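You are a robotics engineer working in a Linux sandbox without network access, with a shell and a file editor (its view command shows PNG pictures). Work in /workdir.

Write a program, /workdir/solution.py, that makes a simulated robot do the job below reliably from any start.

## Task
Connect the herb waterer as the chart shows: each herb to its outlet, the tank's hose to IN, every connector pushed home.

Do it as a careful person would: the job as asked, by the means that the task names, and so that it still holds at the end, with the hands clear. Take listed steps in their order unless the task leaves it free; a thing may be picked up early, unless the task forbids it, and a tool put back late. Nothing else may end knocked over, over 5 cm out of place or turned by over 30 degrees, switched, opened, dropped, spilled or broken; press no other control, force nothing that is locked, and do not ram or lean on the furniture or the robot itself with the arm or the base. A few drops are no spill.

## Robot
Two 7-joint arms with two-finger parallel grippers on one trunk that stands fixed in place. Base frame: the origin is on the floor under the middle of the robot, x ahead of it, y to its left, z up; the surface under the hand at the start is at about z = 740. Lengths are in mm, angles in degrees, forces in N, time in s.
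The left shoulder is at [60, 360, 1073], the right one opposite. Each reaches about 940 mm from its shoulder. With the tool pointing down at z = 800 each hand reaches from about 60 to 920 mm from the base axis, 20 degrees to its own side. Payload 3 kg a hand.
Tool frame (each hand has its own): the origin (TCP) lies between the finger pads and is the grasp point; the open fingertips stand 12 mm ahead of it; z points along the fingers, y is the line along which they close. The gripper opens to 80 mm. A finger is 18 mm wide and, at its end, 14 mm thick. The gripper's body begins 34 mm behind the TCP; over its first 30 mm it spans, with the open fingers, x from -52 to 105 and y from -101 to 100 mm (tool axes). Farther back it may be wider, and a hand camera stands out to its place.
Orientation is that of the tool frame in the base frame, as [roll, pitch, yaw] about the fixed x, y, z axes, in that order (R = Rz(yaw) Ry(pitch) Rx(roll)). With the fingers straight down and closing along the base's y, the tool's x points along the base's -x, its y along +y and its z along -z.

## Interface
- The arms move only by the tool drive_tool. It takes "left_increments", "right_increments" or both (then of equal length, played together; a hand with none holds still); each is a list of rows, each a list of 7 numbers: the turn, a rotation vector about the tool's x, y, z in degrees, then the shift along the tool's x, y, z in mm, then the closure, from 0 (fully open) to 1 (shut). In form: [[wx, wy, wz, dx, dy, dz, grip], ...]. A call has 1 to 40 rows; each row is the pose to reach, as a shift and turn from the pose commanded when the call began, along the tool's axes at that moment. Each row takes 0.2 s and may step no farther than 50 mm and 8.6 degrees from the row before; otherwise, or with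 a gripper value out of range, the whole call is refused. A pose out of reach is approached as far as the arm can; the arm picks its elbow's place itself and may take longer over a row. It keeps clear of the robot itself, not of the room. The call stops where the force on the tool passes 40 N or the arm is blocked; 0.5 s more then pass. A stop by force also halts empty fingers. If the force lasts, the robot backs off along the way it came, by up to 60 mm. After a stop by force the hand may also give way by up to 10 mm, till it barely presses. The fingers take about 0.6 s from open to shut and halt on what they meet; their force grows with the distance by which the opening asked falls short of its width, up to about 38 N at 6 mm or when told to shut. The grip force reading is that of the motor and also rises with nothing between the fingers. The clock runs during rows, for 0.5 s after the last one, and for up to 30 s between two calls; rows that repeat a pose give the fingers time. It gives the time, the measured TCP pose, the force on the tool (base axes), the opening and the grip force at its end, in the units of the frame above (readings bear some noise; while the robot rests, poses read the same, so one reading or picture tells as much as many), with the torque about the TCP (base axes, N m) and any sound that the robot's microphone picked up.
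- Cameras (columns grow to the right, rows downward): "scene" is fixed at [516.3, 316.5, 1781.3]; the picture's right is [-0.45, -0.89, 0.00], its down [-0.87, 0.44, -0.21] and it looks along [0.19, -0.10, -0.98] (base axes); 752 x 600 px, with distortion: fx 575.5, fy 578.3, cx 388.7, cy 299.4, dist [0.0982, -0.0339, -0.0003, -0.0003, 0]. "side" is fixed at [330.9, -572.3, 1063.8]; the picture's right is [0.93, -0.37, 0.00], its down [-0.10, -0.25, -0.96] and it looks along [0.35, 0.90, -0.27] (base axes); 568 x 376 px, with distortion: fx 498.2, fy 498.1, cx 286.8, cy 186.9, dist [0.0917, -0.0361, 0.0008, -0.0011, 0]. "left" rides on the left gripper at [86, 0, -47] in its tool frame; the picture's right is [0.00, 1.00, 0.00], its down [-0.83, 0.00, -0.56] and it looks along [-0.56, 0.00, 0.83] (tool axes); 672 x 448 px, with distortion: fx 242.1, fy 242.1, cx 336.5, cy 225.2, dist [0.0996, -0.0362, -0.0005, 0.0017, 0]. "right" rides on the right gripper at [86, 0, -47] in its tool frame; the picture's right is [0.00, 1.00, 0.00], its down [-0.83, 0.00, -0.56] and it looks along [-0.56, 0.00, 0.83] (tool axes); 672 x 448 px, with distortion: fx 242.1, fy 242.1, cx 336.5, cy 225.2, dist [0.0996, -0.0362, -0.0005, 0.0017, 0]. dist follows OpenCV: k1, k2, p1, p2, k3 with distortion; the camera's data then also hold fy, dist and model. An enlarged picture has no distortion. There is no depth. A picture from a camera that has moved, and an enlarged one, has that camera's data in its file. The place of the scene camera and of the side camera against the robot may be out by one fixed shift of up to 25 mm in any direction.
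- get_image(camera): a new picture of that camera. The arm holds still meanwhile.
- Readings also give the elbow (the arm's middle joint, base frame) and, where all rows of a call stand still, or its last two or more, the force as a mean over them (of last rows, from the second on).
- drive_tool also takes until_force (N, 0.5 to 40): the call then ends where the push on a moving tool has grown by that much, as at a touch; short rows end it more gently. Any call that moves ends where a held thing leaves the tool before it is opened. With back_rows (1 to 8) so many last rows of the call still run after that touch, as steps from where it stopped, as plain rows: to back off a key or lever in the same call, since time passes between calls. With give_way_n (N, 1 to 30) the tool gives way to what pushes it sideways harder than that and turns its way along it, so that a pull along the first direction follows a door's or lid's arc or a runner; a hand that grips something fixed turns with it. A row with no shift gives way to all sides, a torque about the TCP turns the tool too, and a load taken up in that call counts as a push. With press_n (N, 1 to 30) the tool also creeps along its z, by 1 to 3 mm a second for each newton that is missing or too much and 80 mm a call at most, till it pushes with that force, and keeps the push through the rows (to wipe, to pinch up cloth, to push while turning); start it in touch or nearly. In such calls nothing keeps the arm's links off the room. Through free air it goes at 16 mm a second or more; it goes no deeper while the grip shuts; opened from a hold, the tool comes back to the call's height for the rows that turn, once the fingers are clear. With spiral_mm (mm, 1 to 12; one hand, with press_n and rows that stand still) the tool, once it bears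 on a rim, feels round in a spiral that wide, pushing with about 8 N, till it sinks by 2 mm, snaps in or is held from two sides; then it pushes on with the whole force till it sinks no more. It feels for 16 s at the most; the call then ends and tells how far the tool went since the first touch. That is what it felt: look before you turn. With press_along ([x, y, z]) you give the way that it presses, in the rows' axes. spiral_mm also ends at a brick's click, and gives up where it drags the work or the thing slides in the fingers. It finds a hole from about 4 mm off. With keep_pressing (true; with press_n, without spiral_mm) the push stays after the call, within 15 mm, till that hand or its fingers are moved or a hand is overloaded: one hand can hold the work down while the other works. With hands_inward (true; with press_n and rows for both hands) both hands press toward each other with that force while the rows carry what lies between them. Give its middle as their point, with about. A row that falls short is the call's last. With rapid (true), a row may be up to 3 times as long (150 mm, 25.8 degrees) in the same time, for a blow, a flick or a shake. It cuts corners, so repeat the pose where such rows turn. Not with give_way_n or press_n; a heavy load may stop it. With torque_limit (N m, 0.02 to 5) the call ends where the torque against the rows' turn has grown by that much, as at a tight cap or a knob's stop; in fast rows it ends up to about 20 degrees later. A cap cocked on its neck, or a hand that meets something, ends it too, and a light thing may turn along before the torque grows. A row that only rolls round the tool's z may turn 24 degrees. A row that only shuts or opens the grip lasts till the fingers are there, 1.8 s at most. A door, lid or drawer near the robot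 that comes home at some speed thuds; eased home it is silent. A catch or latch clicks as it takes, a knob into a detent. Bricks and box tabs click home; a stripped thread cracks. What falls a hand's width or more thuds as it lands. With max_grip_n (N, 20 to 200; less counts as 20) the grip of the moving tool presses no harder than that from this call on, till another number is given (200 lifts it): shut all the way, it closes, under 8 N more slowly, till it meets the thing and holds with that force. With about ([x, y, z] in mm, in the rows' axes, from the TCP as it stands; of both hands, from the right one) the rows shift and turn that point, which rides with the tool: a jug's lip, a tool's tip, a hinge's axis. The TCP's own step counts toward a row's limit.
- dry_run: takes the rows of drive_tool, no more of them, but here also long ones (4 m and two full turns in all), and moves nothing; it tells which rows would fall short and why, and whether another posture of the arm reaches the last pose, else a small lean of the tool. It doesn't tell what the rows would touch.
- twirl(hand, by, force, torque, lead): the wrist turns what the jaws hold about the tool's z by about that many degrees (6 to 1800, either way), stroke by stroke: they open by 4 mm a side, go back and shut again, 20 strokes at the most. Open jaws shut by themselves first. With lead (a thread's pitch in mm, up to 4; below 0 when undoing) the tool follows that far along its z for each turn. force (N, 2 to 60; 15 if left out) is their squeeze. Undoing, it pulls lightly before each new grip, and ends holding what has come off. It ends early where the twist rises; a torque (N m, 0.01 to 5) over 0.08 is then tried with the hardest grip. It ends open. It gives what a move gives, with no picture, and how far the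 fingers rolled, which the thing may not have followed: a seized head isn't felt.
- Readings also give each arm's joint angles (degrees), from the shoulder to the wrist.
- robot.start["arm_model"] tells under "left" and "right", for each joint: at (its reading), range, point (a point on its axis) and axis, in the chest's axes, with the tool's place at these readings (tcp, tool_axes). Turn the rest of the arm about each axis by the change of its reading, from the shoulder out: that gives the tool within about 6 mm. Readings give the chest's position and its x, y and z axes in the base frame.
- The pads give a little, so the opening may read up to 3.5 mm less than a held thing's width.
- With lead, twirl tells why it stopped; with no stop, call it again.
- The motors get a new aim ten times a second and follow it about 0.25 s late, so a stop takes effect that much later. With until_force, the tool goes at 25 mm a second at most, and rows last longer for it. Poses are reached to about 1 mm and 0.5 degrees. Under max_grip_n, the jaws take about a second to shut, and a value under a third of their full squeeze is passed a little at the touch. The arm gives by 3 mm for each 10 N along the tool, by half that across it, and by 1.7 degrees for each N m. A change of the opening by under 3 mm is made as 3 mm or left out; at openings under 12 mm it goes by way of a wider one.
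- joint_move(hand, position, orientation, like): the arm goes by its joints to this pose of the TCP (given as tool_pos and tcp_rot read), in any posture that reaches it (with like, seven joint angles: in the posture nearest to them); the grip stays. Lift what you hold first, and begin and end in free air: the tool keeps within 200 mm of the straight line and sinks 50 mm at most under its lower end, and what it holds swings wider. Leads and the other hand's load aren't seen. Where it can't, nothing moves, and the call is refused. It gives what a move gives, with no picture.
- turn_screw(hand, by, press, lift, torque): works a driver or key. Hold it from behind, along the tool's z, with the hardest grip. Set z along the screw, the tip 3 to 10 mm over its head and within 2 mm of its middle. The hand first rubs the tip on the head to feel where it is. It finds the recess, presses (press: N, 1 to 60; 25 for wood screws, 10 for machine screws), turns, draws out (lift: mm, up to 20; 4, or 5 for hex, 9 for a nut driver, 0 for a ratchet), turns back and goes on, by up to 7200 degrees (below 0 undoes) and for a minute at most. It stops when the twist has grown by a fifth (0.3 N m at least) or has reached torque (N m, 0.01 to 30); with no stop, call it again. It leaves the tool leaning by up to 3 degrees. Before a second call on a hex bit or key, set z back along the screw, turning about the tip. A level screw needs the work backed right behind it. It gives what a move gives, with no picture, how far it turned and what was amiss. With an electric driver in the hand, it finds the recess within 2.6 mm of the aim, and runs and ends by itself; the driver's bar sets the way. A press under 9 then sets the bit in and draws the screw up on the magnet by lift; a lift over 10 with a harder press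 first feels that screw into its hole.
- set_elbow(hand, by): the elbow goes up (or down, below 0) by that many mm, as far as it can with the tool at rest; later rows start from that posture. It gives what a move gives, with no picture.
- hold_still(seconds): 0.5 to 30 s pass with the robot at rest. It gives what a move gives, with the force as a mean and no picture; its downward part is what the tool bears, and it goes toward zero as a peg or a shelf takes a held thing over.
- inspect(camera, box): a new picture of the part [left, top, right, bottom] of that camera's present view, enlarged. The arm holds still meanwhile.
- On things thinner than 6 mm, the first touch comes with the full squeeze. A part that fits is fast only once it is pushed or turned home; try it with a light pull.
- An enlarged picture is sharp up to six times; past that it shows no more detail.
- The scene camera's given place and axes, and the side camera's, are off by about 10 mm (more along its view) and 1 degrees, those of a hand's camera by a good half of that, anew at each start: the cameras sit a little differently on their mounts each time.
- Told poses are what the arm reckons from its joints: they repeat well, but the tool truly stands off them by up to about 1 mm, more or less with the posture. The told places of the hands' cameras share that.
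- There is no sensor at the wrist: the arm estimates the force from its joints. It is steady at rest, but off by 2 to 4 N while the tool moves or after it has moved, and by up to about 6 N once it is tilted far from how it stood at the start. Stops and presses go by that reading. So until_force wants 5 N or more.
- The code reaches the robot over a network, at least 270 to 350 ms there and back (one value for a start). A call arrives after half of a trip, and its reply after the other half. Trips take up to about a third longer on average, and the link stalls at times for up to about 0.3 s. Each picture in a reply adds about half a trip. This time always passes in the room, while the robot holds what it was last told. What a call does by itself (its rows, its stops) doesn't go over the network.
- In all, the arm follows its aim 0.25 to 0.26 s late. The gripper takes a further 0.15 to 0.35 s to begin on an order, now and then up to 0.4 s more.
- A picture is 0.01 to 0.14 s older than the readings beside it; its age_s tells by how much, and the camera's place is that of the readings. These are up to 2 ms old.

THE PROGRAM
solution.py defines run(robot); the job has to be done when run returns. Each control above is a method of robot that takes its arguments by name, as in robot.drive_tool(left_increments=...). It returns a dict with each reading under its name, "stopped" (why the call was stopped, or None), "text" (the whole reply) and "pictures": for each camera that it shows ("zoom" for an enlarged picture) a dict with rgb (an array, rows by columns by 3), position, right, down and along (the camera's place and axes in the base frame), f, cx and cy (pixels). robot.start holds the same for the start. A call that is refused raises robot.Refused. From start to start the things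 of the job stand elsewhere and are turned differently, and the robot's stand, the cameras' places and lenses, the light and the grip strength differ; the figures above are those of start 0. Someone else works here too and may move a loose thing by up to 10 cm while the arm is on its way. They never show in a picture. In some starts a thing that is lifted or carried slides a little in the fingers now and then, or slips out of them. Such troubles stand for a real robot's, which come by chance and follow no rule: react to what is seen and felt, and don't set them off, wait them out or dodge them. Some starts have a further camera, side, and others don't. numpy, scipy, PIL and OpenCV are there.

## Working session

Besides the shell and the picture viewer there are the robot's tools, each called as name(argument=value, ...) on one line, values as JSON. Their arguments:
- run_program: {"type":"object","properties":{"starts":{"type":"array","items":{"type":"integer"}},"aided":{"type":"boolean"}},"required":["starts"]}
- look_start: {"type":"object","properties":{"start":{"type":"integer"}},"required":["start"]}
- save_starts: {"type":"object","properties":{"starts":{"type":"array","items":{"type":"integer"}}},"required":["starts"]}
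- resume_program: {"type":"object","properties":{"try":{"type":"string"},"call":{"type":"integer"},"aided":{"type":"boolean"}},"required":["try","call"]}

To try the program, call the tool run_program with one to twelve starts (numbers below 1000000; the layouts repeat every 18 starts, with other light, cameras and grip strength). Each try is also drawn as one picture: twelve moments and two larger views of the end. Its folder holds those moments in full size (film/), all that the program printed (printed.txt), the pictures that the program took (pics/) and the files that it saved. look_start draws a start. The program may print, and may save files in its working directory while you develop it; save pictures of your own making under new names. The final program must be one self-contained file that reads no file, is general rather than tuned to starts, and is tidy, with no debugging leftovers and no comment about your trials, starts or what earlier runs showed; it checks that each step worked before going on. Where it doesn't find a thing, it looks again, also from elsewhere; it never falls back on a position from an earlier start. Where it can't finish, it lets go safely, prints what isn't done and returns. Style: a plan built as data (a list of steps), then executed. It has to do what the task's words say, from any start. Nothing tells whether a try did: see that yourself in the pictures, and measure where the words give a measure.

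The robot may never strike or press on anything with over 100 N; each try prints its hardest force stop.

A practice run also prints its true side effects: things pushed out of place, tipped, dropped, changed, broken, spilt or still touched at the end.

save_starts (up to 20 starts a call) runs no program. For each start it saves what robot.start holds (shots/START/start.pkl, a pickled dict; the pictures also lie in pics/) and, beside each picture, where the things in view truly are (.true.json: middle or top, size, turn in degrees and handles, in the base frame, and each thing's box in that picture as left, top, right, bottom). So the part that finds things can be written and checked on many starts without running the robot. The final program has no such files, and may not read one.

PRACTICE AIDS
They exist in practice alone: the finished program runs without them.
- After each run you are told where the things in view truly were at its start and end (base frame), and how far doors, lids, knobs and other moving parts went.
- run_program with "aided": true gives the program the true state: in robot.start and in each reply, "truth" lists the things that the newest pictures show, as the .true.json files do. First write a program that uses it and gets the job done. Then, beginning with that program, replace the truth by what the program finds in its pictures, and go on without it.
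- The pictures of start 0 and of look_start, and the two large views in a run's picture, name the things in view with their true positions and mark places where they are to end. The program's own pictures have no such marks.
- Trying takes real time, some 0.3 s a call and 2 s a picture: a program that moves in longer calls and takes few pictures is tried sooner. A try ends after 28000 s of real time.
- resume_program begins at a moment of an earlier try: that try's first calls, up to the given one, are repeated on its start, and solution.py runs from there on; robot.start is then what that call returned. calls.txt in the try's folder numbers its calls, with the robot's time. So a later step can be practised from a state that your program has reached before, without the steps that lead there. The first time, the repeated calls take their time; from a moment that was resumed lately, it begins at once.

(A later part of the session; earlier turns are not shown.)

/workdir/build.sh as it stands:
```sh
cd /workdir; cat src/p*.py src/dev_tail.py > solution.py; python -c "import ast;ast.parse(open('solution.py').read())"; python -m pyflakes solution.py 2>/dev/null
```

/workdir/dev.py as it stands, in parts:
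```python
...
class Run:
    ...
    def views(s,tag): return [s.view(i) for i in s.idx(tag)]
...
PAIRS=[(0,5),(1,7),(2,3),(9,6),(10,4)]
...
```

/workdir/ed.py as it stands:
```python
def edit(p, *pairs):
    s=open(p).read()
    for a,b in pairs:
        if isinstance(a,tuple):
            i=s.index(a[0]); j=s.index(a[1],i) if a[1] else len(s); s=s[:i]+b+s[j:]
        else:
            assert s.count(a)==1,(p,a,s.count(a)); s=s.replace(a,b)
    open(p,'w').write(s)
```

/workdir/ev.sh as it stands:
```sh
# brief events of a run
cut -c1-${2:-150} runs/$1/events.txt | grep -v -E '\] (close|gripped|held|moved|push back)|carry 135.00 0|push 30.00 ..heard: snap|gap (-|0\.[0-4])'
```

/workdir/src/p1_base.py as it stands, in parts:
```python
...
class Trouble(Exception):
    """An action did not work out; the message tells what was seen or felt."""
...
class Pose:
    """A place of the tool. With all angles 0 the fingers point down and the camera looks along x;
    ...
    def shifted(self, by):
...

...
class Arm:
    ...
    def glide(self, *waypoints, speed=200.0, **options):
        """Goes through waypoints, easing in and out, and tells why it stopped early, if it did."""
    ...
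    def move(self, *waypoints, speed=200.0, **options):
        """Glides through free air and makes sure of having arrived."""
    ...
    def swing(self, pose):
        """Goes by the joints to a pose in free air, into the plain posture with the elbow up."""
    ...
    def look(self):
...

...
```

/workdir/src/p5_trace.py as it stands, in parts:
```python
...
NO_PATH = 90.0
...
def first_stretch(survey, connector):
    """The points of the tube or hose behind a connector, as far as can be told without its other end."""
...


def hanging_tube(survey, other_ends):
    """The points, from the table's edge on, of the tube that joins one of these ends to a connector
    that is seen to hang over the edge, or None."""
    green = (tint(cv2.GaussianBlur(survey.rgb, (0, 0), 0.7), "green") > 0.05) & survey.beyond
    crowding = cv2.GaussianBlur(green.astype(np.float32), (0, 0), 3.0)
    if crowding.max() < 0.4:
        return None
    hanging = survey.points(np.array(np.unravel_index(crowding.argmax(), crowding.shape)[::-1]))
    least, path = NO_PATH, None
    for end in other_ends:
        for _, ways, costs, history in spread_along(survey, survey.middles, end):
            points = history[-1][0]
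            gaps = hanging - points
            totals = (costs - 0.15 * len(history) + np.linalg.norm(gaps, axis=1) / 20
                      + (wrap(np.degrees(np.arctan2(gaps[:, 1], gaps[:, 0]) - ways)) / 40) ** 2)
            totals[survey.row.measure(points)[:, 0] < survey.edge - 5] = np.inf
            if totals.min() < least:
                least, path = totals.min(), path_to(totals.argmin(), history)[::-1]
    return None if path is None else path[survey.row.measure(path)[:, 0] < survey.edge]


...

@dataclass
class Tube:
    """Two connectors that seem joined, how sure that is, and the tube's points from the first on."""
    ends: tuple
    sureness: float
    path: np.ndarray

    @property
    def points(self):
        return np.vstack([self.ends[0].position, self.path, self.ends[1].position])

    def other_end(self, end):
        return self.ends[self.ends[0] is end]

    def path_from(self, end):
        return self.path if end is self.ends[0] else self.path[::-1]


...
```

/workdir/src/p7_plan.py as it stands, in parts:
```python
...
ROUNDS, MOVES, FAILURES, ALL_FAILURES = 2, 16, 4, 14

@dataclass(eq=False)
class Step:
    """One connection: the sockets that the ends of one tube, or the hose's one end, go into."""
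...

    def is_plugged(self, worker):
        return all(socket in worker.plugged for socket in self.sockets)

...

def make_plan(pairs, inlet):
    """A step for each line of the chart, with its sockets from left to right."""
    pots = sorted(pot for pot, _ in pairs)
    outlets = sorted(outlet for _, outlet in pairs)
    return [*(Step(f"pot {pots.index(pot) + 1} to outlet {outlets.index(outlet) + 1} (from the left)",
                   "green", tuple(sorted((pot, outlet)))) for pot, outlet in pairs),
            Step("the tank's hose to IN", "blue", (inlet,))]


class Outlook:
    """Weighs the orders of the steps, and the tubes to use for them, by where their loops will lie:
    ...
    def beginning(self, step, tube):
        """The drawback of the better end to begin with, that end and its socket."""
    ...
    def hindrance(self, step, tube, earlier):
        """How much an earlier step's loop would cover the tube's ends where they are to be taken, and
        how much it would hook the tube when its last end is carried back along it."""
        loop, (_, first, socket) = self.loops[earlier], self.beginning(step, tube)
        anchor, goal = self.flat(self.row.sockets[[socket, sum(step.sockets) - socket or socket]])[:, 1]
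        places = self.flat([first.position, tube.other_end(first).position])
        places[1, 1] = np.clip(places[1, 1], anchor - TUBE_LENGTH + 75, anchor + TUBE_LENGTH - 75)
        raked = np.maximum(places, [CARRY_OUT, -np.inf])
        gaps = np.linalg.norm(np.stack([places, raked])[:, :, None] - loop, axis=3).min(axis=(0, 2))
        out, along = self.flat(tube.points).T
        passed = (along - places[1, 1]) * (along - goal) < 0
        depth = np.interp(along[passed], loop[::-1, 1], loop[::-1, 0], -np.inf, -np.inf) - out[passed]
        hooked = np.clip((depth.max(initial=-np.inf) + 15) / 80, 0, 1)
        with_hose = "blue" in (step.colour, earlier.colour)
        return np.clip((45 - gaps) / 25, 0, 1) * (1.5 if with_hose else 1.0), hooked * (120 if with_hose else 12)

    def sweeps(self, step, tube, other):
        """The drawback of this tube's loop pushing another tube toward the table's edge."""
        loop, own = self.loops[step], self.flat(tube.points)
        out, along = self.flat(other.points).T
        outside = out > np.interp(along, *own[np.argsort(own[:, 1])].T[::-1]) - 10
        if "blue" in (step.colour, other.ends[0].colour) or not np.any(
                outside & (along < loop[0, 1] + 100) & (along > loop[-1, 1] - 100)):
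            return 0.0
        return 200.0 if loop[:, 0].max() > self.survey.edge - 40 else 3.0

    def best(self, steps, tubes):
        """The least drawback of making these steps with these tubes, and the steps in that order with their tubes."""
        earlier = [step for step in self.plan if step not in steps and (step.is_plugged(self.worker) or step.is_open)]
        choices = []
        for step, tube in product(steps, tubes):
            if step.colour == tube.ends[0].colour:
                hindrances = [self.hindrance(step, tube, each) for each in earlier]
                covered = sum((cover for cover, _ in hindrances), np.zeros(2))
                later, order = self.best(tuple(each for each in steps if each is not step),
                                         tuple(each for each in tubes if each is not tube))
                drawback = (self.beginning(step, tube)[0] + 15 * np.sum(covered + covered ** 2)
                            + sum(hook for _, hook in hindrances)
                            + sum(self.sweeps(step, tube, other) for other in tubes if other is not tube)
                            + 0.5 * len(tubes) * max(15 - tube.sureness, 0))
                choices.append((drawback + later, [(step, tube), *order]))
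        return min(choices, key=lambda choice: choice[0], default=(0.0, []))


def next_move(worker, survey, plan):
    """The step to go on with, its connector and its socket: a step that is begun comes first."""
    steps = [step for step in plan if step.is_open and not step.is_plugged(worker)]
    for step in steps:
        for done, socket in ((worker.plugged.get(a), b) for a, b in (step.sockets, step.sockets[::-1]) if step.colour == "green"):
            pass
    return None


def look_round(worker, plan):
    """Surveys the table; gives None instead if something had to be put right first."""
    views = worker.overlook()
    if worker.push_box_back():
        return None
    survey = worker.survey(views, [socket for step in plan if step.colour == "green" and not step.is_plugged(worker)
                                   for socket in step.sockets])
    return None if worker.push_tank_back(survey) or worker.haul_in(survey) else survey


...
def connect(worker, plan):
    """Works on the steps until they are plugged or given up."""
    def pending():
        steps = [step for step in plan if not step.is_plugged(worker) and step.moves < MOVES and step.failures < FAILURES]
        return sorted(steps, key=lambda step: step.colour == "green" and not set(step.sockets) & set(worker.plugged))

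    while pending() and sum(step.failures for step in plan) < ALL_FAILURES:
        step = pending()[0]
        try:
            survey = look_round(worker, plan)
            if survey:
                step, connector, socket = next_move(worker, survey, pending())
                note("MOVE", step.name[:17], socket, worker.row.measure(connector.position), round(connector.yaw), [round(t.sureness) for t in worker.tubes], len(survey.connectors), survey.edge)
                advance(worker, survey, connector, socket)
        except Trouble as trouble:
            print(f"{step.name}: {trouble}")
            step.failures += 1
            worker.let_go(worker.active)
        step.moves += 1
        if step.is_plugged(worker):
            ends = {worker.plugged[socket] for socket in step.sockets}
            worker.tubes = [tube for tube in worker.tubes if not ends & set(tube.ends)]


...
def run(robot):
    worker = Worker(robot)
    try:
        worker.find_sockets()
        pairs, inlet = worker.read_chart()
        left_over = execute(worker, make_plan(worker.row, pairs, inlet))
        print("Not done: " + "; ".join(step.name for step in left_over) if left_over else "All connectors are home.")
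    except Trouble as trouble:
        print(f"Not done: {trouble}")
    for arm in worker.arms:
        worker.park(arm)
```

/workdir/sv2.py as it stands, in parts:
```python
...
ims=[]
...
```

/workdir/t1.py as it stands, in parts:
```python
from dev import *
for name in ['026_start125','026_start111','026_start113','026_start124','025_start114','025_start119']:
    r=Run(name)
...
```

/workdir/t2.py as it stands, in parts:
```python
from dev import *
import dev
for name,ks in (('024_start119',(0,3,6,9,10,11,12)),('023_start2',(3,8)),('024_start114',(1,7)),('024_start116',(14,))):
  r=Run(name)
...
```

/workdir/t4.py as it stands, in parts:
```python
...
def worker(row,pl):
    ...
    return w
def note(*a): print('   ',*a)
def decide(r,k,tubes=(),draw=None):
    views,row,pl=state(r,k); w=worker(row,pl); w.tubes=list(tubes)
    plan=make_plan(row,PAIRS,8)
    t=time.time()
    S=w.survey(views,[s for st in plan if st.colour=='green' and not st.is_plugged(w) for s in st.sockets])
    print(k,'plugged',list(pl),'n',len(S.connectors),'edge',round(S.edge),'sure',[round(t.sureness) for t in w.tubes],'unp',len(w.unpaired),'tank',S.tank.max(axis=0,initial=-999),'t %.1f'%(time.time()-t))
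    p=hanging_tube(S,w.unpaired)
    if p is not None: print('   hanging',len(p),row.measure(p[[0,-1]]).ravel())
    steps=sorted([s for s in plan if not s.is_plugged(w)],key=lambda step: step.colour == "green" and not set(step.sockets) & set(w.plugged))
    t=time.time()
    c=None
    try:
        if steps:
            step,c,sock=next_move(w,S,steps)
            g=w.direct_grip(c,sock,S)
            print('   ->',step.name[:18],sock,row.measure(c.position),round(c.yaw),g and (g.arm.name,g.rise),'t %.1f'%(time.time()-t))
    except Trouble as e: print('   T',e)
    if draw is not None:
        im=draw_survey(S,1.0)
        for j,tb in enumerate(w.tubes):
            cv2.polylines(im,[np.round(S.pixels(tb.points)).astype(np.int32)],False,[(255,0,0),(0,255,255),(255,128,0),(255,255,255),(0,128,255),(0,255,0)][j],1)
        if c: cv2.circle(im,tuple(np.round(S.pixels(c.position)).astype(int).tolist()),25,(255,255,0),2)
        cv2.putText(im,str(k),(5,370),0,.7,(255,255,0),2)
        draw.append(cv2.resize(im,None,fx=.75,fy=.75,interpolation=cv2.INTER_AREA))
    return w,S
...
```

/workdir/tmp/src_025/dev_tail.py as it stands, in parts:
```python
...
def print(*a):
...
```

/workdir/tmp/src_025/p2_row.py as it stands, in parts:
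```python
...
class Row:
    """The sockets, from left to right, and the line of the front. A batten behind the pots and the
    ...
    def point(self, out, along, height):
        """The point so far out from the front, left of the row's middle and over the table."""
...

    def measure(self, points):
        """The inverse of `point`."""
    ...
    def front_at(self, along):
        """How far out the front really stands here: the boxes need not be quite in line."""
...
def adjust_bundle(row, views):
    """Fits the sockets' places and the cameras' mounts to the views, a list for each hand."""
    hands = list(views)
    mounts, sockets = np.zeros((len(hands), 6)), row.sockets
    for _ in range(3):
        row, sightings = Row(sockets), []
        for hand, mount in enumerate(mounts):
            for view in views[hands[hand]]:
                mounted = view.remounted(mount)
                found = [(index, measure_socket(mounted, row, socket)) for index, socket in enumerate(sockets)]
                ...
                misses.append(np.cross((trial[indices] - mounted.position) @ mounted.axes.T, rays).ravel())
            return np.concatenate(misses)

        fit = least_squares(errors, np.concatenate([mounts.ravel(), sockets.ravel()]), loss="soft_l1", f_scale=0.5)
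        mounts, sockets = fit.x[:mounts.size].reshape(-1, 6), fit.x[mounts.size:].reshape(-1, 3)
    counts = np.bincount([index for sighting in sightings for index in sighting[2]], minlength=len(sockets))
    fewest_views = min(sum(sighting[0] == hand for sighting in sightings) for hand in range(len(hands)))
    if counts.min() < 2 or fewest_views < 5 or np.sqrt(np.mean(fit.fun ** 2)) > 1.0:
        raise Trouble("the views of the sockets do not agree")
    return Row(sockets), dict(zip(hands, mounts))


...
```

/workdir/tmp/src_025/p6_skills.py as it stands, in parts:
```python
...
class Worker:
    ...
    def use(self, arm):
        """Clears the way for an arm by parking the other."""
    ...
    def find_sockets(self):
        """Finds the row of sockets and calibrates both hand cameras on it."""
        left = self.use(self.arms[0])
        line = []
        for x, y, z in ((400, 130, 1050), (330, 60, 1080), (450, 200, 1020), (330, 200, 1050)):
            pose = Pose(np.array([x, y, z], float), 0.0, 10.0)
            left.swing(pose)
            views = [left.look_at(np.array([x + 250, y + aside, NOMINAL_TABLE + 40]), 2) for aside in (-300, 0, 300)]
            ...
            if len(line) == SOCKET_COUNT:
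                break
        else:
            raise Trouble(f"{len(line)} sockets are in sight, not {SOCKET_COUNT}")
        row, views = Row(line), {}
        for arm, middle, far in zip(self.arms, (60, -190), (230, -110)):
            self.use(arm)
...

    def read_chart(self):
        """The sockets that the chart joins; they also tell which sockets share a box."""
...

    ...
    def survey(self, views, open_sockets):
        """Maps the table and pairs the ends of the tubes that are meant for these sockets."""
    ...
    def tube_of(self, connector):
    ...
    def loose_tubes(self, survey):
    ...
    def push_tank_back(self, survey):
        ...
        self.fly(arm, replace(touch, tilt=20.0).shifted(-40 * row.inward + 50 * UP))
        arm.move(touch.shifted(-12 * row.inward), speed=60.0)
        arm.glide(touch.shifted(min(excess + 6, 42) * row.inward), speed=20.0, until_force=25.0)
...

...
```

```bash
cd /workdir && python - <<'E'
from ed import edit
edit('src/p7_plan.py',
("""    def is_plugged(self, worker):""","""    @property
    def is_given_up(self):
        return self.moves >= MOVES or self.failures >= FAILURES

    def other_socket(self, socket):
        return self.sockets[-1 - self.sockets.index(socket)]

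    def is_plugged(self, worker):"""),
("sum(step.sockets) - socket or socket","step.other_socket(socket)"),
("hooked = np.clip((depth.max(initial=-np.inf) + 15) / 80, 0, 1)","hooked = np.clip((depth.max() + 15) / 80, 0, 1) if np.any(depth < 15) else 0.0"),
("""        earlier = [step for step in self.plan if step not in steps and (step.is_plugged(self.worker) or step.is_open)]
""","""        earlier = [step for step in self.plan if step not in steps and (step.is_plugged(self.worker) or not step.is_given_up)]
"""),
(("def next_move(","def look_round("),'''def pending(worker, plan):
    """The steps that are still to be worked on, any that is begun first."""
    steps = [step for step in plan if not step.is_plugged(worker) and not step.is_given_up]
    return sorted(steps, key=lambda step: not set(step.sockets) & set(worker.plugged))


def next_move(worker, survey, plan):
    """The step to go on with, its connector and its socket."""
    steps = pending(worker, plan)
    for socket in set(steps[0].sockets) & set(worker.plugged):
        done = worker.plugged[socket]
        tube = worker.tube_of(done)
        if not tube or tube.other_end(done) not in survey.connectors:
            raise Trouble("the tube's other end is not in sight")
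        return steps[0], tube.other_end(done), steps[0].other_socket(socket)
    hoses = [Tube((end, end), NO_PATH, first_stretch(survey, end)) for end in survey.connectors if end.colour == "blue"]
    outlook = Outlook(worker, survey, plan)
    drawback, order = outlook.best(tuple(steps), (*worker.loose_tubes(survey), *hoses))
    if not order:
        raise Trouble("no loose tube is in sight")
    note("ORDER", round(drawback), [(step.sockets, round(worker.row.measure(tube.points)[:, 0].mean())) for step, tube in order])
    return order[0][0], *outlook.beginning(*order[0])[1:]


'''),
(("    def pending():","    while pending()"),""),
("    while pending() and sum","    while pending(worker, plan) and sum"),
("step = pending()[0]","step = pending(worker, plan)[0]"),
("next_move(worker, survey, pending())","next_move(worker, survey, plan)"),
("make_plan(worker.row, pairs, inlet)","make_plan(pairs, inlet)"),
)
edit('src/p5_trace.py',("@dataclass\nclass Tube:","@dataclass(eq=False)\nclass Tube:"))
edit('src/p6_skills.py',
(("        row, views = Row(line), {}\n","    def read_chart("),'''        row, views = Row(line), {arm.name: [] for arm in self.arms}
        for shift in (0, 45, -45):
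            for arm, middle, far in zip(self.arms, (60, -190), (230, -110)):
                self.use(arm)
                for out, along, height, yaw, tilt, roll in (
                        (130, 0, 170, 0, -20, 0), (140, 0, 150, 0, 0, 0), (130, -120 * arm.side, 130, 35 * arm.side, 10, 0),
                        (130, 0, 140, 0, 10, 25), (130, 0, 140, 0, 10, -25), (100, 0, 100, 0, 20, 0),
                        (130, 120 * arm.side, 130, -35 * arm.side, 10, 0), (130, 0.8 * far, 130, 0, 20, 0),
                        (130, 1.25 * far, 130, 0, 20, 0)):
                    along += middle + shift
                    arm.swing(Pose(row.point(out + max(row.front_at(along), 0), along, height), row.yaw + yaw, tilt, roll))
                    views[arm.name].append(arm.look())
            fit = adjust_bundle(row, views)
            if fit:
                self.row, mounts = fit
                for arm in self.arms:
                    arm.mount = mounts[arm.name]
                return
        raise Trouble("the views of the sockets do not agree")

'''),
("        arm.move(touch.shifted(-12 * row.inward), speed=60.0)","        arm.glide(touch.shifted(-12 * row.inward), speed=60.0)"))
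edit('src/p2_row.py',('''        raise Trouble("the views of the sockets do not agree")''','''        return None'''),
('''cameras' mounts to the views, a list for each hand."""''','''cameras' mounts to the views, a list for each hand. Gives None
    if the views are too few or do not agree."""'''))
edit('t4.py',("make_plan(row,PAIRS,8)","make_plan(PAIRS,8)"),("next_move(w,S,steps)","next_move(w,S,plan)"),("def note(*a): print('   ',*a)","import dev\ndev.note=lambda *a: print('   ',*a)"))
E
cat > t5.py <<'E'
from t4 import *
for name,ks in [('026_start111',(1,3)),('026_start113',(0,2)),('026_start124',(1,2)),('025_start114',(4,6)),('025_start119',(2,4)),('024_start116',(0,)),('023_start2',(0,)),('021_start1',(0,)),('021_start4',(0,)),('018_start0',())]:
    print(name)
    for k in ks:
        try: w,S=decide(Run(name),k)
        except Exception as e: print('ERR',repr(e)); continue
        print('      ',[ (np.round(w.row.measure([e.position for e in sorted(t.ends,key=lambda e:-e.position[1])])[:,:2]).astype(int).ravel().tolist()) for t in sorted(w.tubes,key=lambda t:w.row.measure(t.points)[:,0].mean())])
E
python t5.py 2>&1 | cut -c1-200 | grep -v plugged
```

```text
026_start111
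    ORDER 191 [((4, 10), 154), ((2, 3), 244), ((0, 5), 66), ((8,), 77), ((1, 7), 147), ((6, 9), 214)]
   -> pot 5 to outlet 2  10 [ 126.  -396.5    7.5] 273 ('right', 15.7) t 0.2
       [[53, 345, 79, -247], [174, 353, 128, -240], [177, 192, 126, -397], [235, 356, 191, -236], [241, 277, 245, -315]]
    ORDER 238 [((0, 5), 152), ((4, 10), 67), ((2, 3), 244), ((1, 7), 154), ((6, 9), 214)]
   -> pot 1 to outlet 3  0 [173.4 352.1   7.6] 96 ('left', 15.7) t 0.1
       [[52, 345, 86, -247], [173, 352, 127, -239], [177, 192, 127, -396], [235, 356, 192, -235], [241, 277, 246, -315]]
026_start113
    ORDER 253 [((4, 10), 88), ((8,), 43), ((1, 7), 71), ((0, 5), 205), ((2, 3), 226), ((6, 9), 166)]
   -> pot 5 to outlet 2  10 [  78.3 -245.6    7.5] 283 None t 0.2
       [[76, 411, 79, -183], [65, 340, 78, -246], [177, 259, 155, -334], [223, 334, 140, -246], [238, 253, 217, -340]]
    ORDER 292 [((1, 7), 204), ((4, 10), 105), ((2, 3), 225), ((6, 9), 165), ((0, 5), 95)]
   -> pot 2 to outlet 5  1 [221.5 332.9   7.5] 91 ('left', 20.5) t 0.1
       [[79, 404, 112, -180], [60, 333, 100, -243], [176, 259, 154, -333], [222, 333, 140, -246], [236, 252, 216, -339]]
026_start124
    ORDER 143 [((4, 10), 155), ((0, 5), 56), ((8,), 90), ((1, 7), 185), ((6, 9), 229), ((2, 3), 25)]
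   -> pot 5 to outlet 2  10 [ 156.1 -375.1    7.5] 269 ('right', 20.5) t 0.2
       [[27, 440, 13, -154], [76, 335, 35, -257], [154, 217, 156, -375], [174, 412, 195, -181], [234, 239, 223, -353]]
    ORDER 126 [((0, 5), 155), ((1, 7), 185), ((4, 10), 55), ((2, 3), 228)]
   -> pot 1 to outlet 3  0 [154.  217.4   7.5] 90 ('left', 15.7) t 0.1
       [[76, 335, 34, -257], [154, 217, 155, -375], [174, 412, 195, -181], [234, 240, 222, -353]]
025_start114
    ORDER 180 [((4, 10), 80), ((2, 3), 256), ((8,), 55), ((1, 7), 191), ((6, 9), 173), ((0, 5), 126)]
   -> pot 5 to outlet 2  10 [ 109.8 -344.4    7.5] 265 None t 0.2
       [[50, 246, 110, -344], [109, 356, 142, -236], [173, 357, 209, -227], [215, 258, 159, -327], [250, 313, 262, -280]]
    ORDER 208 [((1, 7), 171), ((4, 10), 112), ((2, 3), 254), ((6, 9), 188), ((0, 5), 127)]
   -> pot 2 to outlet 5  1 [174.9 355.3   7.5] 89 ('left', 15.7) t 0.1
       [[51, 234, 108, -348], [111, 354, 136, -238], [175, 355, 204, -230], [215, 255, 153, -329], [251, 310, 256, -283]]
025_start119
    ORDER 156 [((8,), 63), ((1, 7), 207), ((6, 9), 216), ((0, 5), 159), ((4, 10), 84), ((2, 3), 171)]
   -> the tank's hose to 8 [ 51.5 -46.7   7.5] 81 None t 0.2
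       [[76, 278, 93, -315], [167, 362, 137, -218], [140, 180, 192, -411], [206, 383, 217, -208], [232, 258, 197, -334]]
    ORDER 158 [((1, 7), 207), ((6, 9), 209), ((0, 5), 164), ((4, 10), 124), ((2, 3), 172)]
   -> pot 2 to outlet 5  7 [ 216.8 -208.9    7.5] 262 ('left', 20.5) t 0.1
       [[76, 266, 124, -321], [168, 364, 137, -225], [140, 179, 192, -411], [206, 382, 217, -209], [232, 257, 197, -334]]
024_start116
    ORDER 189 [((4, 10), 79), ((2, 3), 225), ((8,), 63), ((1, 7), 163), ((6, 9), 155), ((0, 5), 131)]
   -> pot 5 to outlet 2  10 [  85.3 -332.1    7.5] 267 None t 0.2
       [[72, 261, 85, -332], [129, 322, 134, -270], [175, 259, 150, -332], [138, 405, 190, -185], [248, 224, 201, -367]]
023_start2
    ORDER 161 [((4, 10), 87), ((2, 3), 251), ((8,), 61), ((1, 7), 153), ((6, 9), 203), ((0, 5), 122)]
   -> pot 5 to outlet 2  10 [  86.3 -316.3    7.6] 271 None t 0.2
       [[43, 269, 86, -316], [108, 415, 134, -178], [167, 254, 140, -338], [203, 313, 203, -279], [257, 293, 247, -299]]
021_start1
ERR IndexError('list index out of range')
021_start4
ERR IndexError('list index out of range')
018_start0
```

```bash
cd /workdir && python - <<'E'
from ed import edit
edit('src/p7_plan.py',
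(("        passed = (along","    def sweeps("),'''        depth = np.interp(along, loop[::-1, 1], loop[::-1, 0], -np.inf, -np.inf) - out
        passed = depth[(along - places[1, 1]) * (along - goal) < 0]
        hooked = np.clip((passed.max() + 15) / 80, 0, 1) if np.any(passed < 15) else 0.0
        if "blue" in (step.colour, earlier.colour):
            return 1.5 * np.clip((45 - gaps) / 25, 0, 1), 120 * hooked
        return np.clip((45 - gaps) / 25, 0, 1), 12 * hooked + 25 * (max(depth.max(), 0) / 150) ** 2

'''))
E
python t5.py 2>&1 | cut -c1-200 | grep -v -E 'plugged|->|^       '
```

```text
026_start111
    ORDER 231 [((0, 5), 66), ((4, 10), 154), ((8,), 77), ((1, 7), 147), ((2, 3), 244), ((6, 9), 214)]
    ORDER 276 [((4, 10), 67), ((0, 5), 152), ((1, 7), 154), ((2, 3), 244), ((6, 9), 214)]
026_start113
    ORDER 302 [((4, 10), 88), ((8,), 43), ((1, 7), 71), ((0, 5), 205), ((2, 3), 226), ((6, 9), 166)]
    ORDER 370 [((4, 10), 105), ((1, 7), 95), ((0, 5), 204), ((2, 3), 225), ((6, 9), 165)]
026_start124
    ORDER 252 [((0, 5), 25), ((4, 10), 56), ((8,), 90), ((1, 7), 185), ((2, 3), 229), ((6, 9), 155)]
    ORDER 162 [((0, 5), 55), ((1, 7), 185), ((4, 10), 155), ((2, 3), 228)]
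025_start114
    ORDER 239 [((4, 10), 80), ((8,), 55), ((0, 5), 126), ((1, 7), 173), ((2, 3), 256), ((6, 9), 191)]
    ORDER 284 [((4, 10), 112), ((0, 5), 127), ((1, 7), 171), ((2, 3), 254), ((6, 9), 188)]
025_start119
    ORDER 235 [((4, 10), 84), ((8,), 63), ((0, 5), 159), ((1, 7), 207), ((6, 9), 216), ((2, 3), 171)]
    ORDER 245 [((1, 7), 207), ((4, 10), 124), ((6, 9), 209), ((0, 5), 164), ((2, 3), 172)]
024_start116
    ORDER 274 [((4, 10), 79), ((8,), 63), ((1, 7), 155), ((0, 5), 131), ((2, 3), 225), ((6, 9), 163)]
023_start2
    ORDER 215 [((4, 10), 87), ((8,), 61), ((0, 5), 122), ((1, 7), 153), ((6, 9), 251), ((2, 3), 203)]
021_start1
ERR IndexError('list index out of range')
021_start4
ERR IndexError('list index out of range')
018_start0
```

```bash
cd /workdir && sh build.sh && python names.py | head; cp -r src tmp/src_027
```

```text
(no output)
```

run_program(starts=[124,125,111], aided=true)

```text
start 124: the program ran to its end; ended at 1045 s after 543 calls; force stops 0; side effects: none; picture: runs/027_start124/film.png
truly, at the start (base frame, mm): black tube middle [351.0, 29.0, 743.0]; green connector middle [346.0, 326.0, 748.0], turned 168.0 degrees; green connector middle [357.0, -268.0, 748.0], turned 177.0 degrees; black tube middle [395.0, 201.0, 743.0]; green connector middle [405.0, 498.0, 748.0], turned 164.0 degrees; green connector middle [384.0, -95.0, 748.0], turned 173.0 degrees; black tube middle [425.0, 7.0, 743.0]; green connector middle [425.0, 303.0, 748.0], turned 166.0 degrees; green connector middle [424.0, -290.0, 748.0], turned 175.0 degrees; black tube middle [555.0, 228.0, 743.0]; green connector middle [552.0, 525.0, 748.0], turned 155.0 degrees; green connector middle [567.0, -68.0, 748.0], turned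 167.0 degrees; black tube middle [524.0, 124.0, 743.0]; green connector middle [504.0, 421.0, 748.0], turned 162.0 degrees; green connector middle [546.0, -172.0, 748.0], turned -180.0 degrees; blue hose middle [495.0, -194.0, 745.0]
truly, at the end (base frame, mm): black tube middle [416.0, 195.0, 758.0]; green connector middle [568.0, 235.0, 780.0], turned 58.0 degrees; green connector middle [568.0, 150.0, 780.0], turned -178.0 degrees; black tube middle [435.0, 162.0, 757.0]; green connector middle [568.0, 335.0, 780.0], turned -56.0 degrees; green connector middle [568.0, -2.0, 780.0], turned 160.0 degrees; black tube middle [417.0, -56.0, 757.0]; green connector middle [568.0, 36.0, 780.0], turned -17.0 degrees; green connector middle [568.0, -136.0, 780.0], turned -172.0 degrees; black tube middle [440.0, 255.0, 756.0]; green connector middle [568.0, 435.0, 780.0], turned -15.0 degrees; green connector middle [568.0, 74.0, 780.0], turned -111.0 degrees; black tube middle [489.0, -56.0, 767.0]; green connector middle [568.0, 112.0, 780.0], turned -31.0 degrees; green connector middle [568.0, -235.0, 780.0], turned 139.0 degrees; blue hose middle [481.0, -200.0, 755.0]
pot 1 to outlet 3 (from the left): the left hand does not reach [547. 435. 793.]
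All connectors are home.

start 125: the program ran to its end; ended at 1417 s after 761 calls; force stops 1, the hardest at 40 N; side effects: none; picture: runs/027_start125/film.png
truly, at the start (base frame, mm): black tube middle [443.0, 161.0, 743.0]; green connector middle [434.0, 458.0, 748.0], turned 157.0 degrees; green connector middle [452.0, -136.0, 748.0], turned 173.0 degrees; black tube middle [471.0, 234.0, 743.0]; green connector middle [457.0, 531.0, 748.0], turned 168.0 degrees; green connector middle [485.0, -62.0, 748.0], turned 177.0 degrees; black tube middle [539.0, 130.0, 744.0]; green connector middle [504.0, 424.0, 748.0], turned -33.0 degrees; green connector middle [556.0, -166.0, 748.0], turned 164.0 degrees; black tube middle [546.0, 317.0, 747.0]; green connector middle [529.0, 609.0, 749.0], turned -5.0 degrees; green connector middle [661.0, 63.0, 748.0], turned -134.0 degrees; black tube middle [546.0, 213.0, 745.0]; green connector middle [584.0, 498.0, 748.0], turned 45.0 degrees; green connector middle [388.0, -11.0, 746.0], turned 160.0 degrees; blue hose middle [626.0, -91.0, 745.0]
truly, at the end (base frame, mm): black tube middle [516.0, 291.0, 758.0]; green connector middle [668.0, 345.0, 780.0], turned -14.0 degrees; green connector middle [668.0, 246.0, 780.0], turned 141.0 degrees; black tube middle [518.0, 42.0, 757.0]; green connector middle [668.0, 133.0, 780.0], turned 37.0 degrees; green connector middle [668.0, -36.0, 780.0], turned -131.0 degrees; black tube middle [537.0, 41.0, 755.0]; green connector middle [668.0, 209.0, 780.0], turned -12.0 degrees; green connector middle [668.0, -135.0, 779.0], turned -169.0 degrees; black tube middle [548.0, 351.0, 760.0]; green connector middle [668.0, 545.0, 780.0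], turned 90.0 degrees; green connector middle [668.0, 171.0, 780.0], turned 89.0 degrees; black tube middle [538.0, 271.0, 755.0]; green connector middle [668.0, 445.0, 780.0], turned 10.0 degrees; green connector middle [668.0, 95.0, 780.0], turned 146.0 degrees; blue hose middle [592.0, -107.0, 753.0]
pot 1 to outlet 3 (from the left): the connector stays 14.1 mm short of home
pot 1 to outlet 3 (from the left): the connector has not stayed in its socket
All connectors are home.

start 111: the program ran to its end; ended at 1096 s after 553 calls; force stops 1, the hardest at 44 N; side effects: none; picture: runs/027_start111/film.png
truly, at the start (base frame, mm): black tube middle [436.0, 13.0, 743.0]; green connector middle [437.0, 310.0, 748.0], turned 168.0 degrees; green connector middle [434.0, -283.0, 748.0], turned 175.0 degrees; black tube middle [466.0, 93.0, 743.0]; green connector middle [444.0, 389.0, 748.0], turned 172.0 degrees; green connector middle [488.0, -203.0, 748.0], turned 180.0 degrees; black tube middle [525.0, -70.0, 743.0]; green connector middle [502.0, 226.0, 748.0], turned 145.0 degrees; green connector middle [554.0, -366.0, 748.0], turned 166.0 degrees; black tube middle [533.0, 90.0, 743.0]; green connector middle [505.0, 385.0, 748.0], turned 164.0 degrees; green connector middle [554.0, -207.0, 748.0], turned 179.0 degrees; black tube middle [614.0, 82.0, 743.0]; green connector middle [626.0, 378.0, 748.0], turned 158.0 degrees; green connector middle [601.0, -215.0, 748.0], turned 103.0 degrees; blue hose middle [601.0, -236.0, 746.0]
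truly, at the end (base frame, mm): black tube middle [515.0, 144.0, 758.0]; green connector middle [667.0, 185.0, 779.0], turned 9.0 degrees; green connector middle [667.0, 99.0, 780.0], turned -178.0 degrees; black tube middle [518.0, -93.0, 757.0]; green connector middle [667.0, -15.0, 780.0], turned 53.0 degrees; green connector middle [667.0, -186.0, 780.0], turned -137.0 degrees; black tube middle [537.0, -110.0, 757.0]; green connector middle [667.0, 61.0, 780.0], turned -80.0 degrees; green connector middle [668.0, -285.0, 780.0], turned 158.0 degrees; black tube middle [535.0, 117.0, 757.0]; green connector middle [668.0, 284.0, 780.0], turned 4.0 degrees; green connector middle [667.0, -53.0, 780.0], turned 131.0 degrees; black tube middle [540.0, 204.0, 755.0]; green connector middle [668.0, 385.0, 779.0], turned -17.0 degrees; green connector middle [667.0, 23.0, 780.0], turned -149.0 degrees; blue hose middle [584.0, -253.0, 754.0]
pot 4 to outlet 4 (from the left): the fingers came down on something
All connectors are home.
```

```bash
cd /workdir; for r in 027_start124 027_start125; do echo $r; sh ev.sh $r 140 | grep -v -E 'regrip|push 33'; done
```

```text
027_start124
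[61 p31 t104] tank 0.10 right [  56.  -454.    65.2] [ 0.  31.2 -0.1] F[-1.8  1.  -1.3] o0.0
[69 p36 t111] ORDER 255 [((0, 5), 24), ((4, 10), 55), ((8,), 89), ((1, 7), 184), ((2, 3), 228), ((6, 9), 155)]
[69 p36 t111] MOVE pot 1 to outlet 3 0 [ 26.9 438.1   7.5] 89 [90, 90, 90, 90, 90] 11 279.00
[69 p36 t111] relay 0 left 15.70 -9.00 180.00 False [ 26.7 447.1  15.7] [115.  440.    7.5] 88.96
[90 p43 t155] ORDER 257 [((0, 5), 52), ((4, 10), 55), ((8,), 90), ((1, 7), 185), ((2, 3), 228), ((6, 9), 155)]
[90 p43 t155] MOVE pot 1 to outlet 3 0 [114.2 443.2   7.5] 100 [90, 90, 90, 90, 90] 11 280.00
[91 p43 t155] swing the robot refused joint_move: it found no way there; nothing moved
[109 p48 t196] PRINT pot 1 to outlet 3 (from the left): the left hand does not reach [547. 435. 793.]
[120 p53 t211] ORDER 264 [((0, 5), 55), ((4, 10), 95), ((8,), 89), ((1, 7), 184), ((2, 3), 228), ((6, 9), 156)]
[120 p53 t211] MOVE pot 1 to outlet 3 0 [ 75.5 333.5   7.5] 94 [90, 90, 90, 90, 90] 11 279.00
[120 p53 t211] rake [ 59.7 329.5  19.5] left
[132 p58 t239] ORDER 261 [((0, 5), 108), ((4, 10), 72), ((8,), 90), ((1, 7), 185), ((2, 3), 228), ((6, 9), 156)]
[132 p58 t239] MOVE pot 1 to outlet 3 0 [111.1 432.    7.5] 62 [90, 90, 90, 90, 90] 11 280.00
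[164 p69 t304] MOVE pot 1 to outlet 3 5 [  16.3 -122.1    7.6] 290 [90, 90, 90, 90, 90] 10 280.00
[164 p69 t304] rake [ 28.8 -57.2  15.8] left
[176 p74 t330] MOVE pot 1 to outlet 3 5 [  91.7 -121.8    7.6] 296 [90, 90, 90, 90, 90] 10 280.00
[203 p80 t390] gap 0.76 [ 1.3 -0.8  0. ]
[218 p86 t413] ORDER 246 [((4, 10), 110), ((8,), 93), ((1, 7), 189), ((2, 3), 228), ((6, 9), 165)]
[218 p86 t413] MOVE pot 5 to outlet 2 10 [  43.7 -238.2    7.5] 302 [90, 90, 90, 90] 9 280.00
[218 p86 t413] rake [  55.5 -203.3   15.8] right
[231 p91 t441] ORDER 245 [((4, 10), 107), ((8,), 144), ((1, 7), 188), ((2, 3), 228), ((6, 9), 169)]
[231 p91 t441] MOVE pot 5 to outlet 2 10 [ 112.1 -258.6    7.5] 264 [90, 90, 90, 90] 9 279.00
[261 p102 t498] MOVE pot 5 to outlet 2 4 [117.9 170.9   7.6] 88 [79, 90, 79, 90] 8 280.00
[290 p113 t552] ORDER 318 [((8,), 147), ((1, 7), 186), ((2, 3), 228), ((6, 9), 174)]
[290 p113 t552] MOVE the tank's hose t 8 [172.9 -63.8   7.6] 98 [90, 90, 90] 7 279.00
[324 p124 t618] ORDER 204 [((1, 7), 189), ((2, 3), 228), ((6, 9), 175)]
[324 p124 t618] MOVE pot 2 to outlet 5 7 [ 204.1 -181.5    7.6] 265 [90, 90, 90] 6 279.00
[354 p135 t674] MOVE pot 2 to outlet 5 1 [177.2 385.8   7.6] 82 [90, 90, 90] 5 280.00
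[382 p146 t728] ORDER 164 [((2, 3), 233), ((6, 9), 175)]
[382 p146 t728] MOVE pot 3 to outlet 1 2 [233.6 237.6   7.5] 83 [90, 90] 4 279.00
[404 p152 t775] gap 1.17 [-0.1 -0.8  0. ]
[419 p158 t802] MOVE pot 3 to outlet 1 3 [ 219.  -323.2    7.5] 277 [90, 90] 3 280.00
[449 p169 t859] ORDER 148 [((6, 9), 174)]
[449 p169 t859] MOVE pot 4 to outlet 4 9 [ 154.8 -377.3    7.5] 272 [90] 2 279.00
[472 p175 t907] gap 0.51 [ 0.8 -0.3  0. ]
[478 p180 t914] MOVE pot 4 to outlet 4 6 [205.9 241.6   7.5] 92 [90] 1 279.00
[542 p197 t1041] PRINT All connectors are home.
027_start125
[68 p36 t99] ORDER 542 [((4, 10), 132), ((2, 3), 236), ((8,), 52), ((0, 5), 209), ((6, 9), 141), ((1, 7), 134)]
[68 p36 t99] MOVE pot 5 to outlet 2 10 [  17.5 -124.3    7.6] 316 [37, 35, 47, 7, 7] 11 279.00
[68 p36 t99] relay None right 15.70 3.00 0.00 False [ 289.  -196.9   15.9] [ 165.  -300.     7.5] 208.69
[88 p43 t143] ORDER 306 [((0, 5), 133), ((4, 10), 94), ((2, 3), 237), ((8,), 53), ((1, 7), 209), ((6, 9), 142)]
[88 p43 t143] MOVE pot 1 to outlet 3 0 [150.7 422.2   7.6] 91 [90, 56, 58, 90, 56] 11 280.00
[88 p43 t143] rake [135.1 418.4  19.5] left
[101 p48 t175] ORDER 481 [((4, 10), 139), ((2, 3), 237), ((8,), 52), ((1, 7), 209), ((0, 5), 142), ((6, 9), 93)]
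[101 p48 t175] MOVE pot 5 to outlet 2 10 [  17.6 -124.8    7.6] 317 [90, 90, 90, 90, 90] 11 279.00
[101 p48 t175] rake [ 40.2 -90.6  15.8] left
[114 p53 t202] ORDER 281 [((0, 5), 126), ((4, 10), 145), ((8,), 112), ((6, 9), 237), ((2, 3), 209), ((1, 7), 160)]
[114 p53 t202] MOVE pot 1 to outlet 3 0 [ 95.7 258.    7.5] 85 [90, 90, 90, 90, 90] 11 280.00
[114 p53 t202] rake [ 80.6 254.1  19.5] left
[126 p58 t228] ORDER 276 [((0, 5), 160), ((4, 10), 133), ((2, 3), 237), ((8,), 112), ((1, 7), 209), ((6, 9), 146)]
[126 p58 t228] MOVE pot 1 to outlet 3 0 [183.6 424.7   7.6] 99 [90, 90, 90, 90, 90] 11 280.00
[136 p60 t253] carry 165.00 1
[145 p63 t276] push 30.00 [] [20.2  5.6 -1.6] -0.77 [-10.9   3.9  -3. ] [ 0.  -0.2  0. ]
[149 p64 t282] gap 5.70 [26.2  6.7  0. ]
[158 p65 t305] gap 12.54 [19.6  3.9  0. ]
[163 p65 t320] push 36.00 [] [ 2.5  1.8 -4.1] -0.70 [-8.9 -1.6  0.7] [ 0.2 -0.3  0.3]
[167 p66 t327] gap 14.47 [-0.9  0.7  0. ]
[174 p67 t339] gap 14.37 [-1.1  0.4  0. ]
[181 p68 t352] gap 14.14 [-2.   0.5  0. ]
[181 p68 t352] PRINT pot 1 to outlet 3 (from the left): the connector stays 14.1 mm short of home
[213 p83 t402] MOVE pot 1 to outlet 3 5 [ 114.3 -149.5    7.6] 279 [23, 66, 69, 54, 53] 11 280.00
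[232 p88 t446] push 30.00 [] [-1.9 -0.3 -1.7] -0.94 [-6.1 -0.9 -1.4] [-0.1 -0.3  0.1]
[236 p89 t452] gap 5.33 [ 1.4 -2.1  0. ]
[245 p90 t471] gap 2.04 [-1.6 -1.2  0. ]
[250 p90 t486] push 36.00 [] [ 2.2 -0.4 -1.2] -0.70 [-6.1 -2.7 -1.9] [ 0.2 -0.1  0. ]
[260 p96 t495] ORDER 235 [((4, 10), 133), ((8,), 111), ((1, 7), 210), ((2, 3), 237), ((6, 9), 149)]
[260 p96 t495] MOVE pot 5 to outlet 2 10 [ 136.9 -330.8    7.5] 258 [69, 68, 66, 67] 10 280.00
[260 p96 t495] relay 10 left 15.70 9.00 0.00 True [ 128.4 -288.5   14.4] [ 155.  -310.     7.5] 257.66
[276 p101 t526] ORDER 206 [((4, 10), 156), ((8,), 111), ((1, 7), 139), ((6, 9), 237), ((2, 3), 210)]
[276 p101 t526] MOVE pot 5 to outlet 2 10 [ 139.8 -334.6    7.5] 272 [68, 69, 58, 52] 10 280.00
[276 p101 t526] relay 10 left 15.70 -4.00 0.00 False [ 139.7 -338.6   15.7] [ 115.  -350.     7.5] 271.65
[295 p108 t561] ORDER 201 [((4, 10), 148), ((8,), 111), ((1, 7), 140), ((6, 9), 237), ((2, 3), 210)]
[295 p108 t561] MOVE pot 5 to outlet 2 10 [ 114.2 -351.5    7.5] 272 [68, 67, 59, 67] 10 280.00
[318 p114 t610] gap 0.50 [ 0.7 -1.5  0. ]
[324 p119 t613] MOVE pot 5 to outlet 2 4 [176.3 171.5   7.6] 99 [30, 69, 67, 65] 9 279.00
[347 p125 t664] gap 0.68 [-0.6 -0.2  0. ]
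[362 p131 t685] ORDER 116 [((8,), 111), ((1, 7), 152), ((6, 9), 237), ((2, 3), 215)]
[362 p131 t685] MOVE the tank's hose t 8 [133.3 -60.5   7.5] 95 [69, 65, 66] 8 279.00
[384 p137 t734] gap 0.91 [-1.8 -0.3  0. ]
[399 p143 t756] ORDER 108 [((1, 7), 152), ((6, 9), 238), ((2, 3), 216)]
[399 p143 t756] MOVE pot 2 to outlet 5 1 [126.5 277.    7.6] 90 [68, 60, 66] 7 280.00
[429 p154 t814] MOVE pot 2 to outlet 5 7 [ 196.7 -233.2    7.6] 259 [21, 63, 21] 6 280.00
[429 p154 t814] relay 7 right 15.70 9.00 0.00 True [ 181.5 -158.3   14.4] [ 165.  -220.     7.5] 258.99
[447 p159 t848] MOVE pot 2 to outlet 5 7 [ 173.  -221.7    7.6] 254 [42, 36, 67] 6 280.00
[470 p165 t898] gap 0.80 [-0.6 -0.7  0. ]
[485 p171 t920] ORDER 66 [((2, 3), 237), ((6, 9), 222)]
[485 p171 t920] MOVE pot 3 to outlet 1 2 [246.9 267.4   7.6] 92 [68, 65] 5 280.00
[517 p182 t980] MOVE pot 3 to outlet 1 3 [ 226.3 -304.8    7.5] 279 [53, 68] 4 280.00
[545 p193 t1028] ORDER 50 [((6, 9), 220)]
[545 p193 t1028] MOVE pot 4 to outlet 4 9 [ 216.1 -236.3    7.6] 286 [40] 3 280.00
[545 p193 t1028] relay None left 20.50 3.00 0.00 False [ 217.  -233.4   20.3] [ 215.  -270.     7.5] 286.05
[564 p200 t1058] ORDER 26 [((6, 9), 255)]
[564 p200 t1058] MOVE pot 4 to outlet 4 9 [ 213.6 -269.6    7.5] 286 [40] 3 280.00
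[564 p200 t1058] relay None left 20.50 3.00 0.00 False [ 214.4 -266.7   20.2] [ 215.  -300.     7.5] 285.55
[584 p207 t1089] ORDER 6 [((6, 9), 255)]
[584 p207 t1089] MOVE pot 4 to outlet 4 9 [ 213.4 -298.6    7.6] 285 [34] 3 280.00
[606 p213 t1134] gap 0.73 [ 0.8 -0.   0. ]
[621 p219 t1156] MOVE pot 4 to outlet 4 6 [263.2 225.7   8.4] 80 [42] 2 280.00
[647 p226 t1211] gap None None
[649 p227 t1213] gap None None
[649 p227 t1213] PRINT pot 1 to outlet 3 (from the left): the connector has not stayed in its socket
[677 p235 t1265] gap 0.52 [ 1.5 -0.1  0. ]
[687 p241 t1276] MOVE pot 1 to outlet 3 0 [ 74.  408.    7.5] 52 [90] 1 280.00
[687 p241 t1276] rake [ 91.4 372.2  15.8] left
[699 p246 t1297] MOVE pot 1 to outlet 3 0 [149.8 412.    7.5] 70 [90] 1 280.00
[756 p262 t1404] gap 0.50 [0.9 0.2 0. ]
[760 p263 t1413] PRINT All connectors are home.
```

```bash
cd /workdir && python sv2.py 027_start124: 
```

```text
(no output)
```

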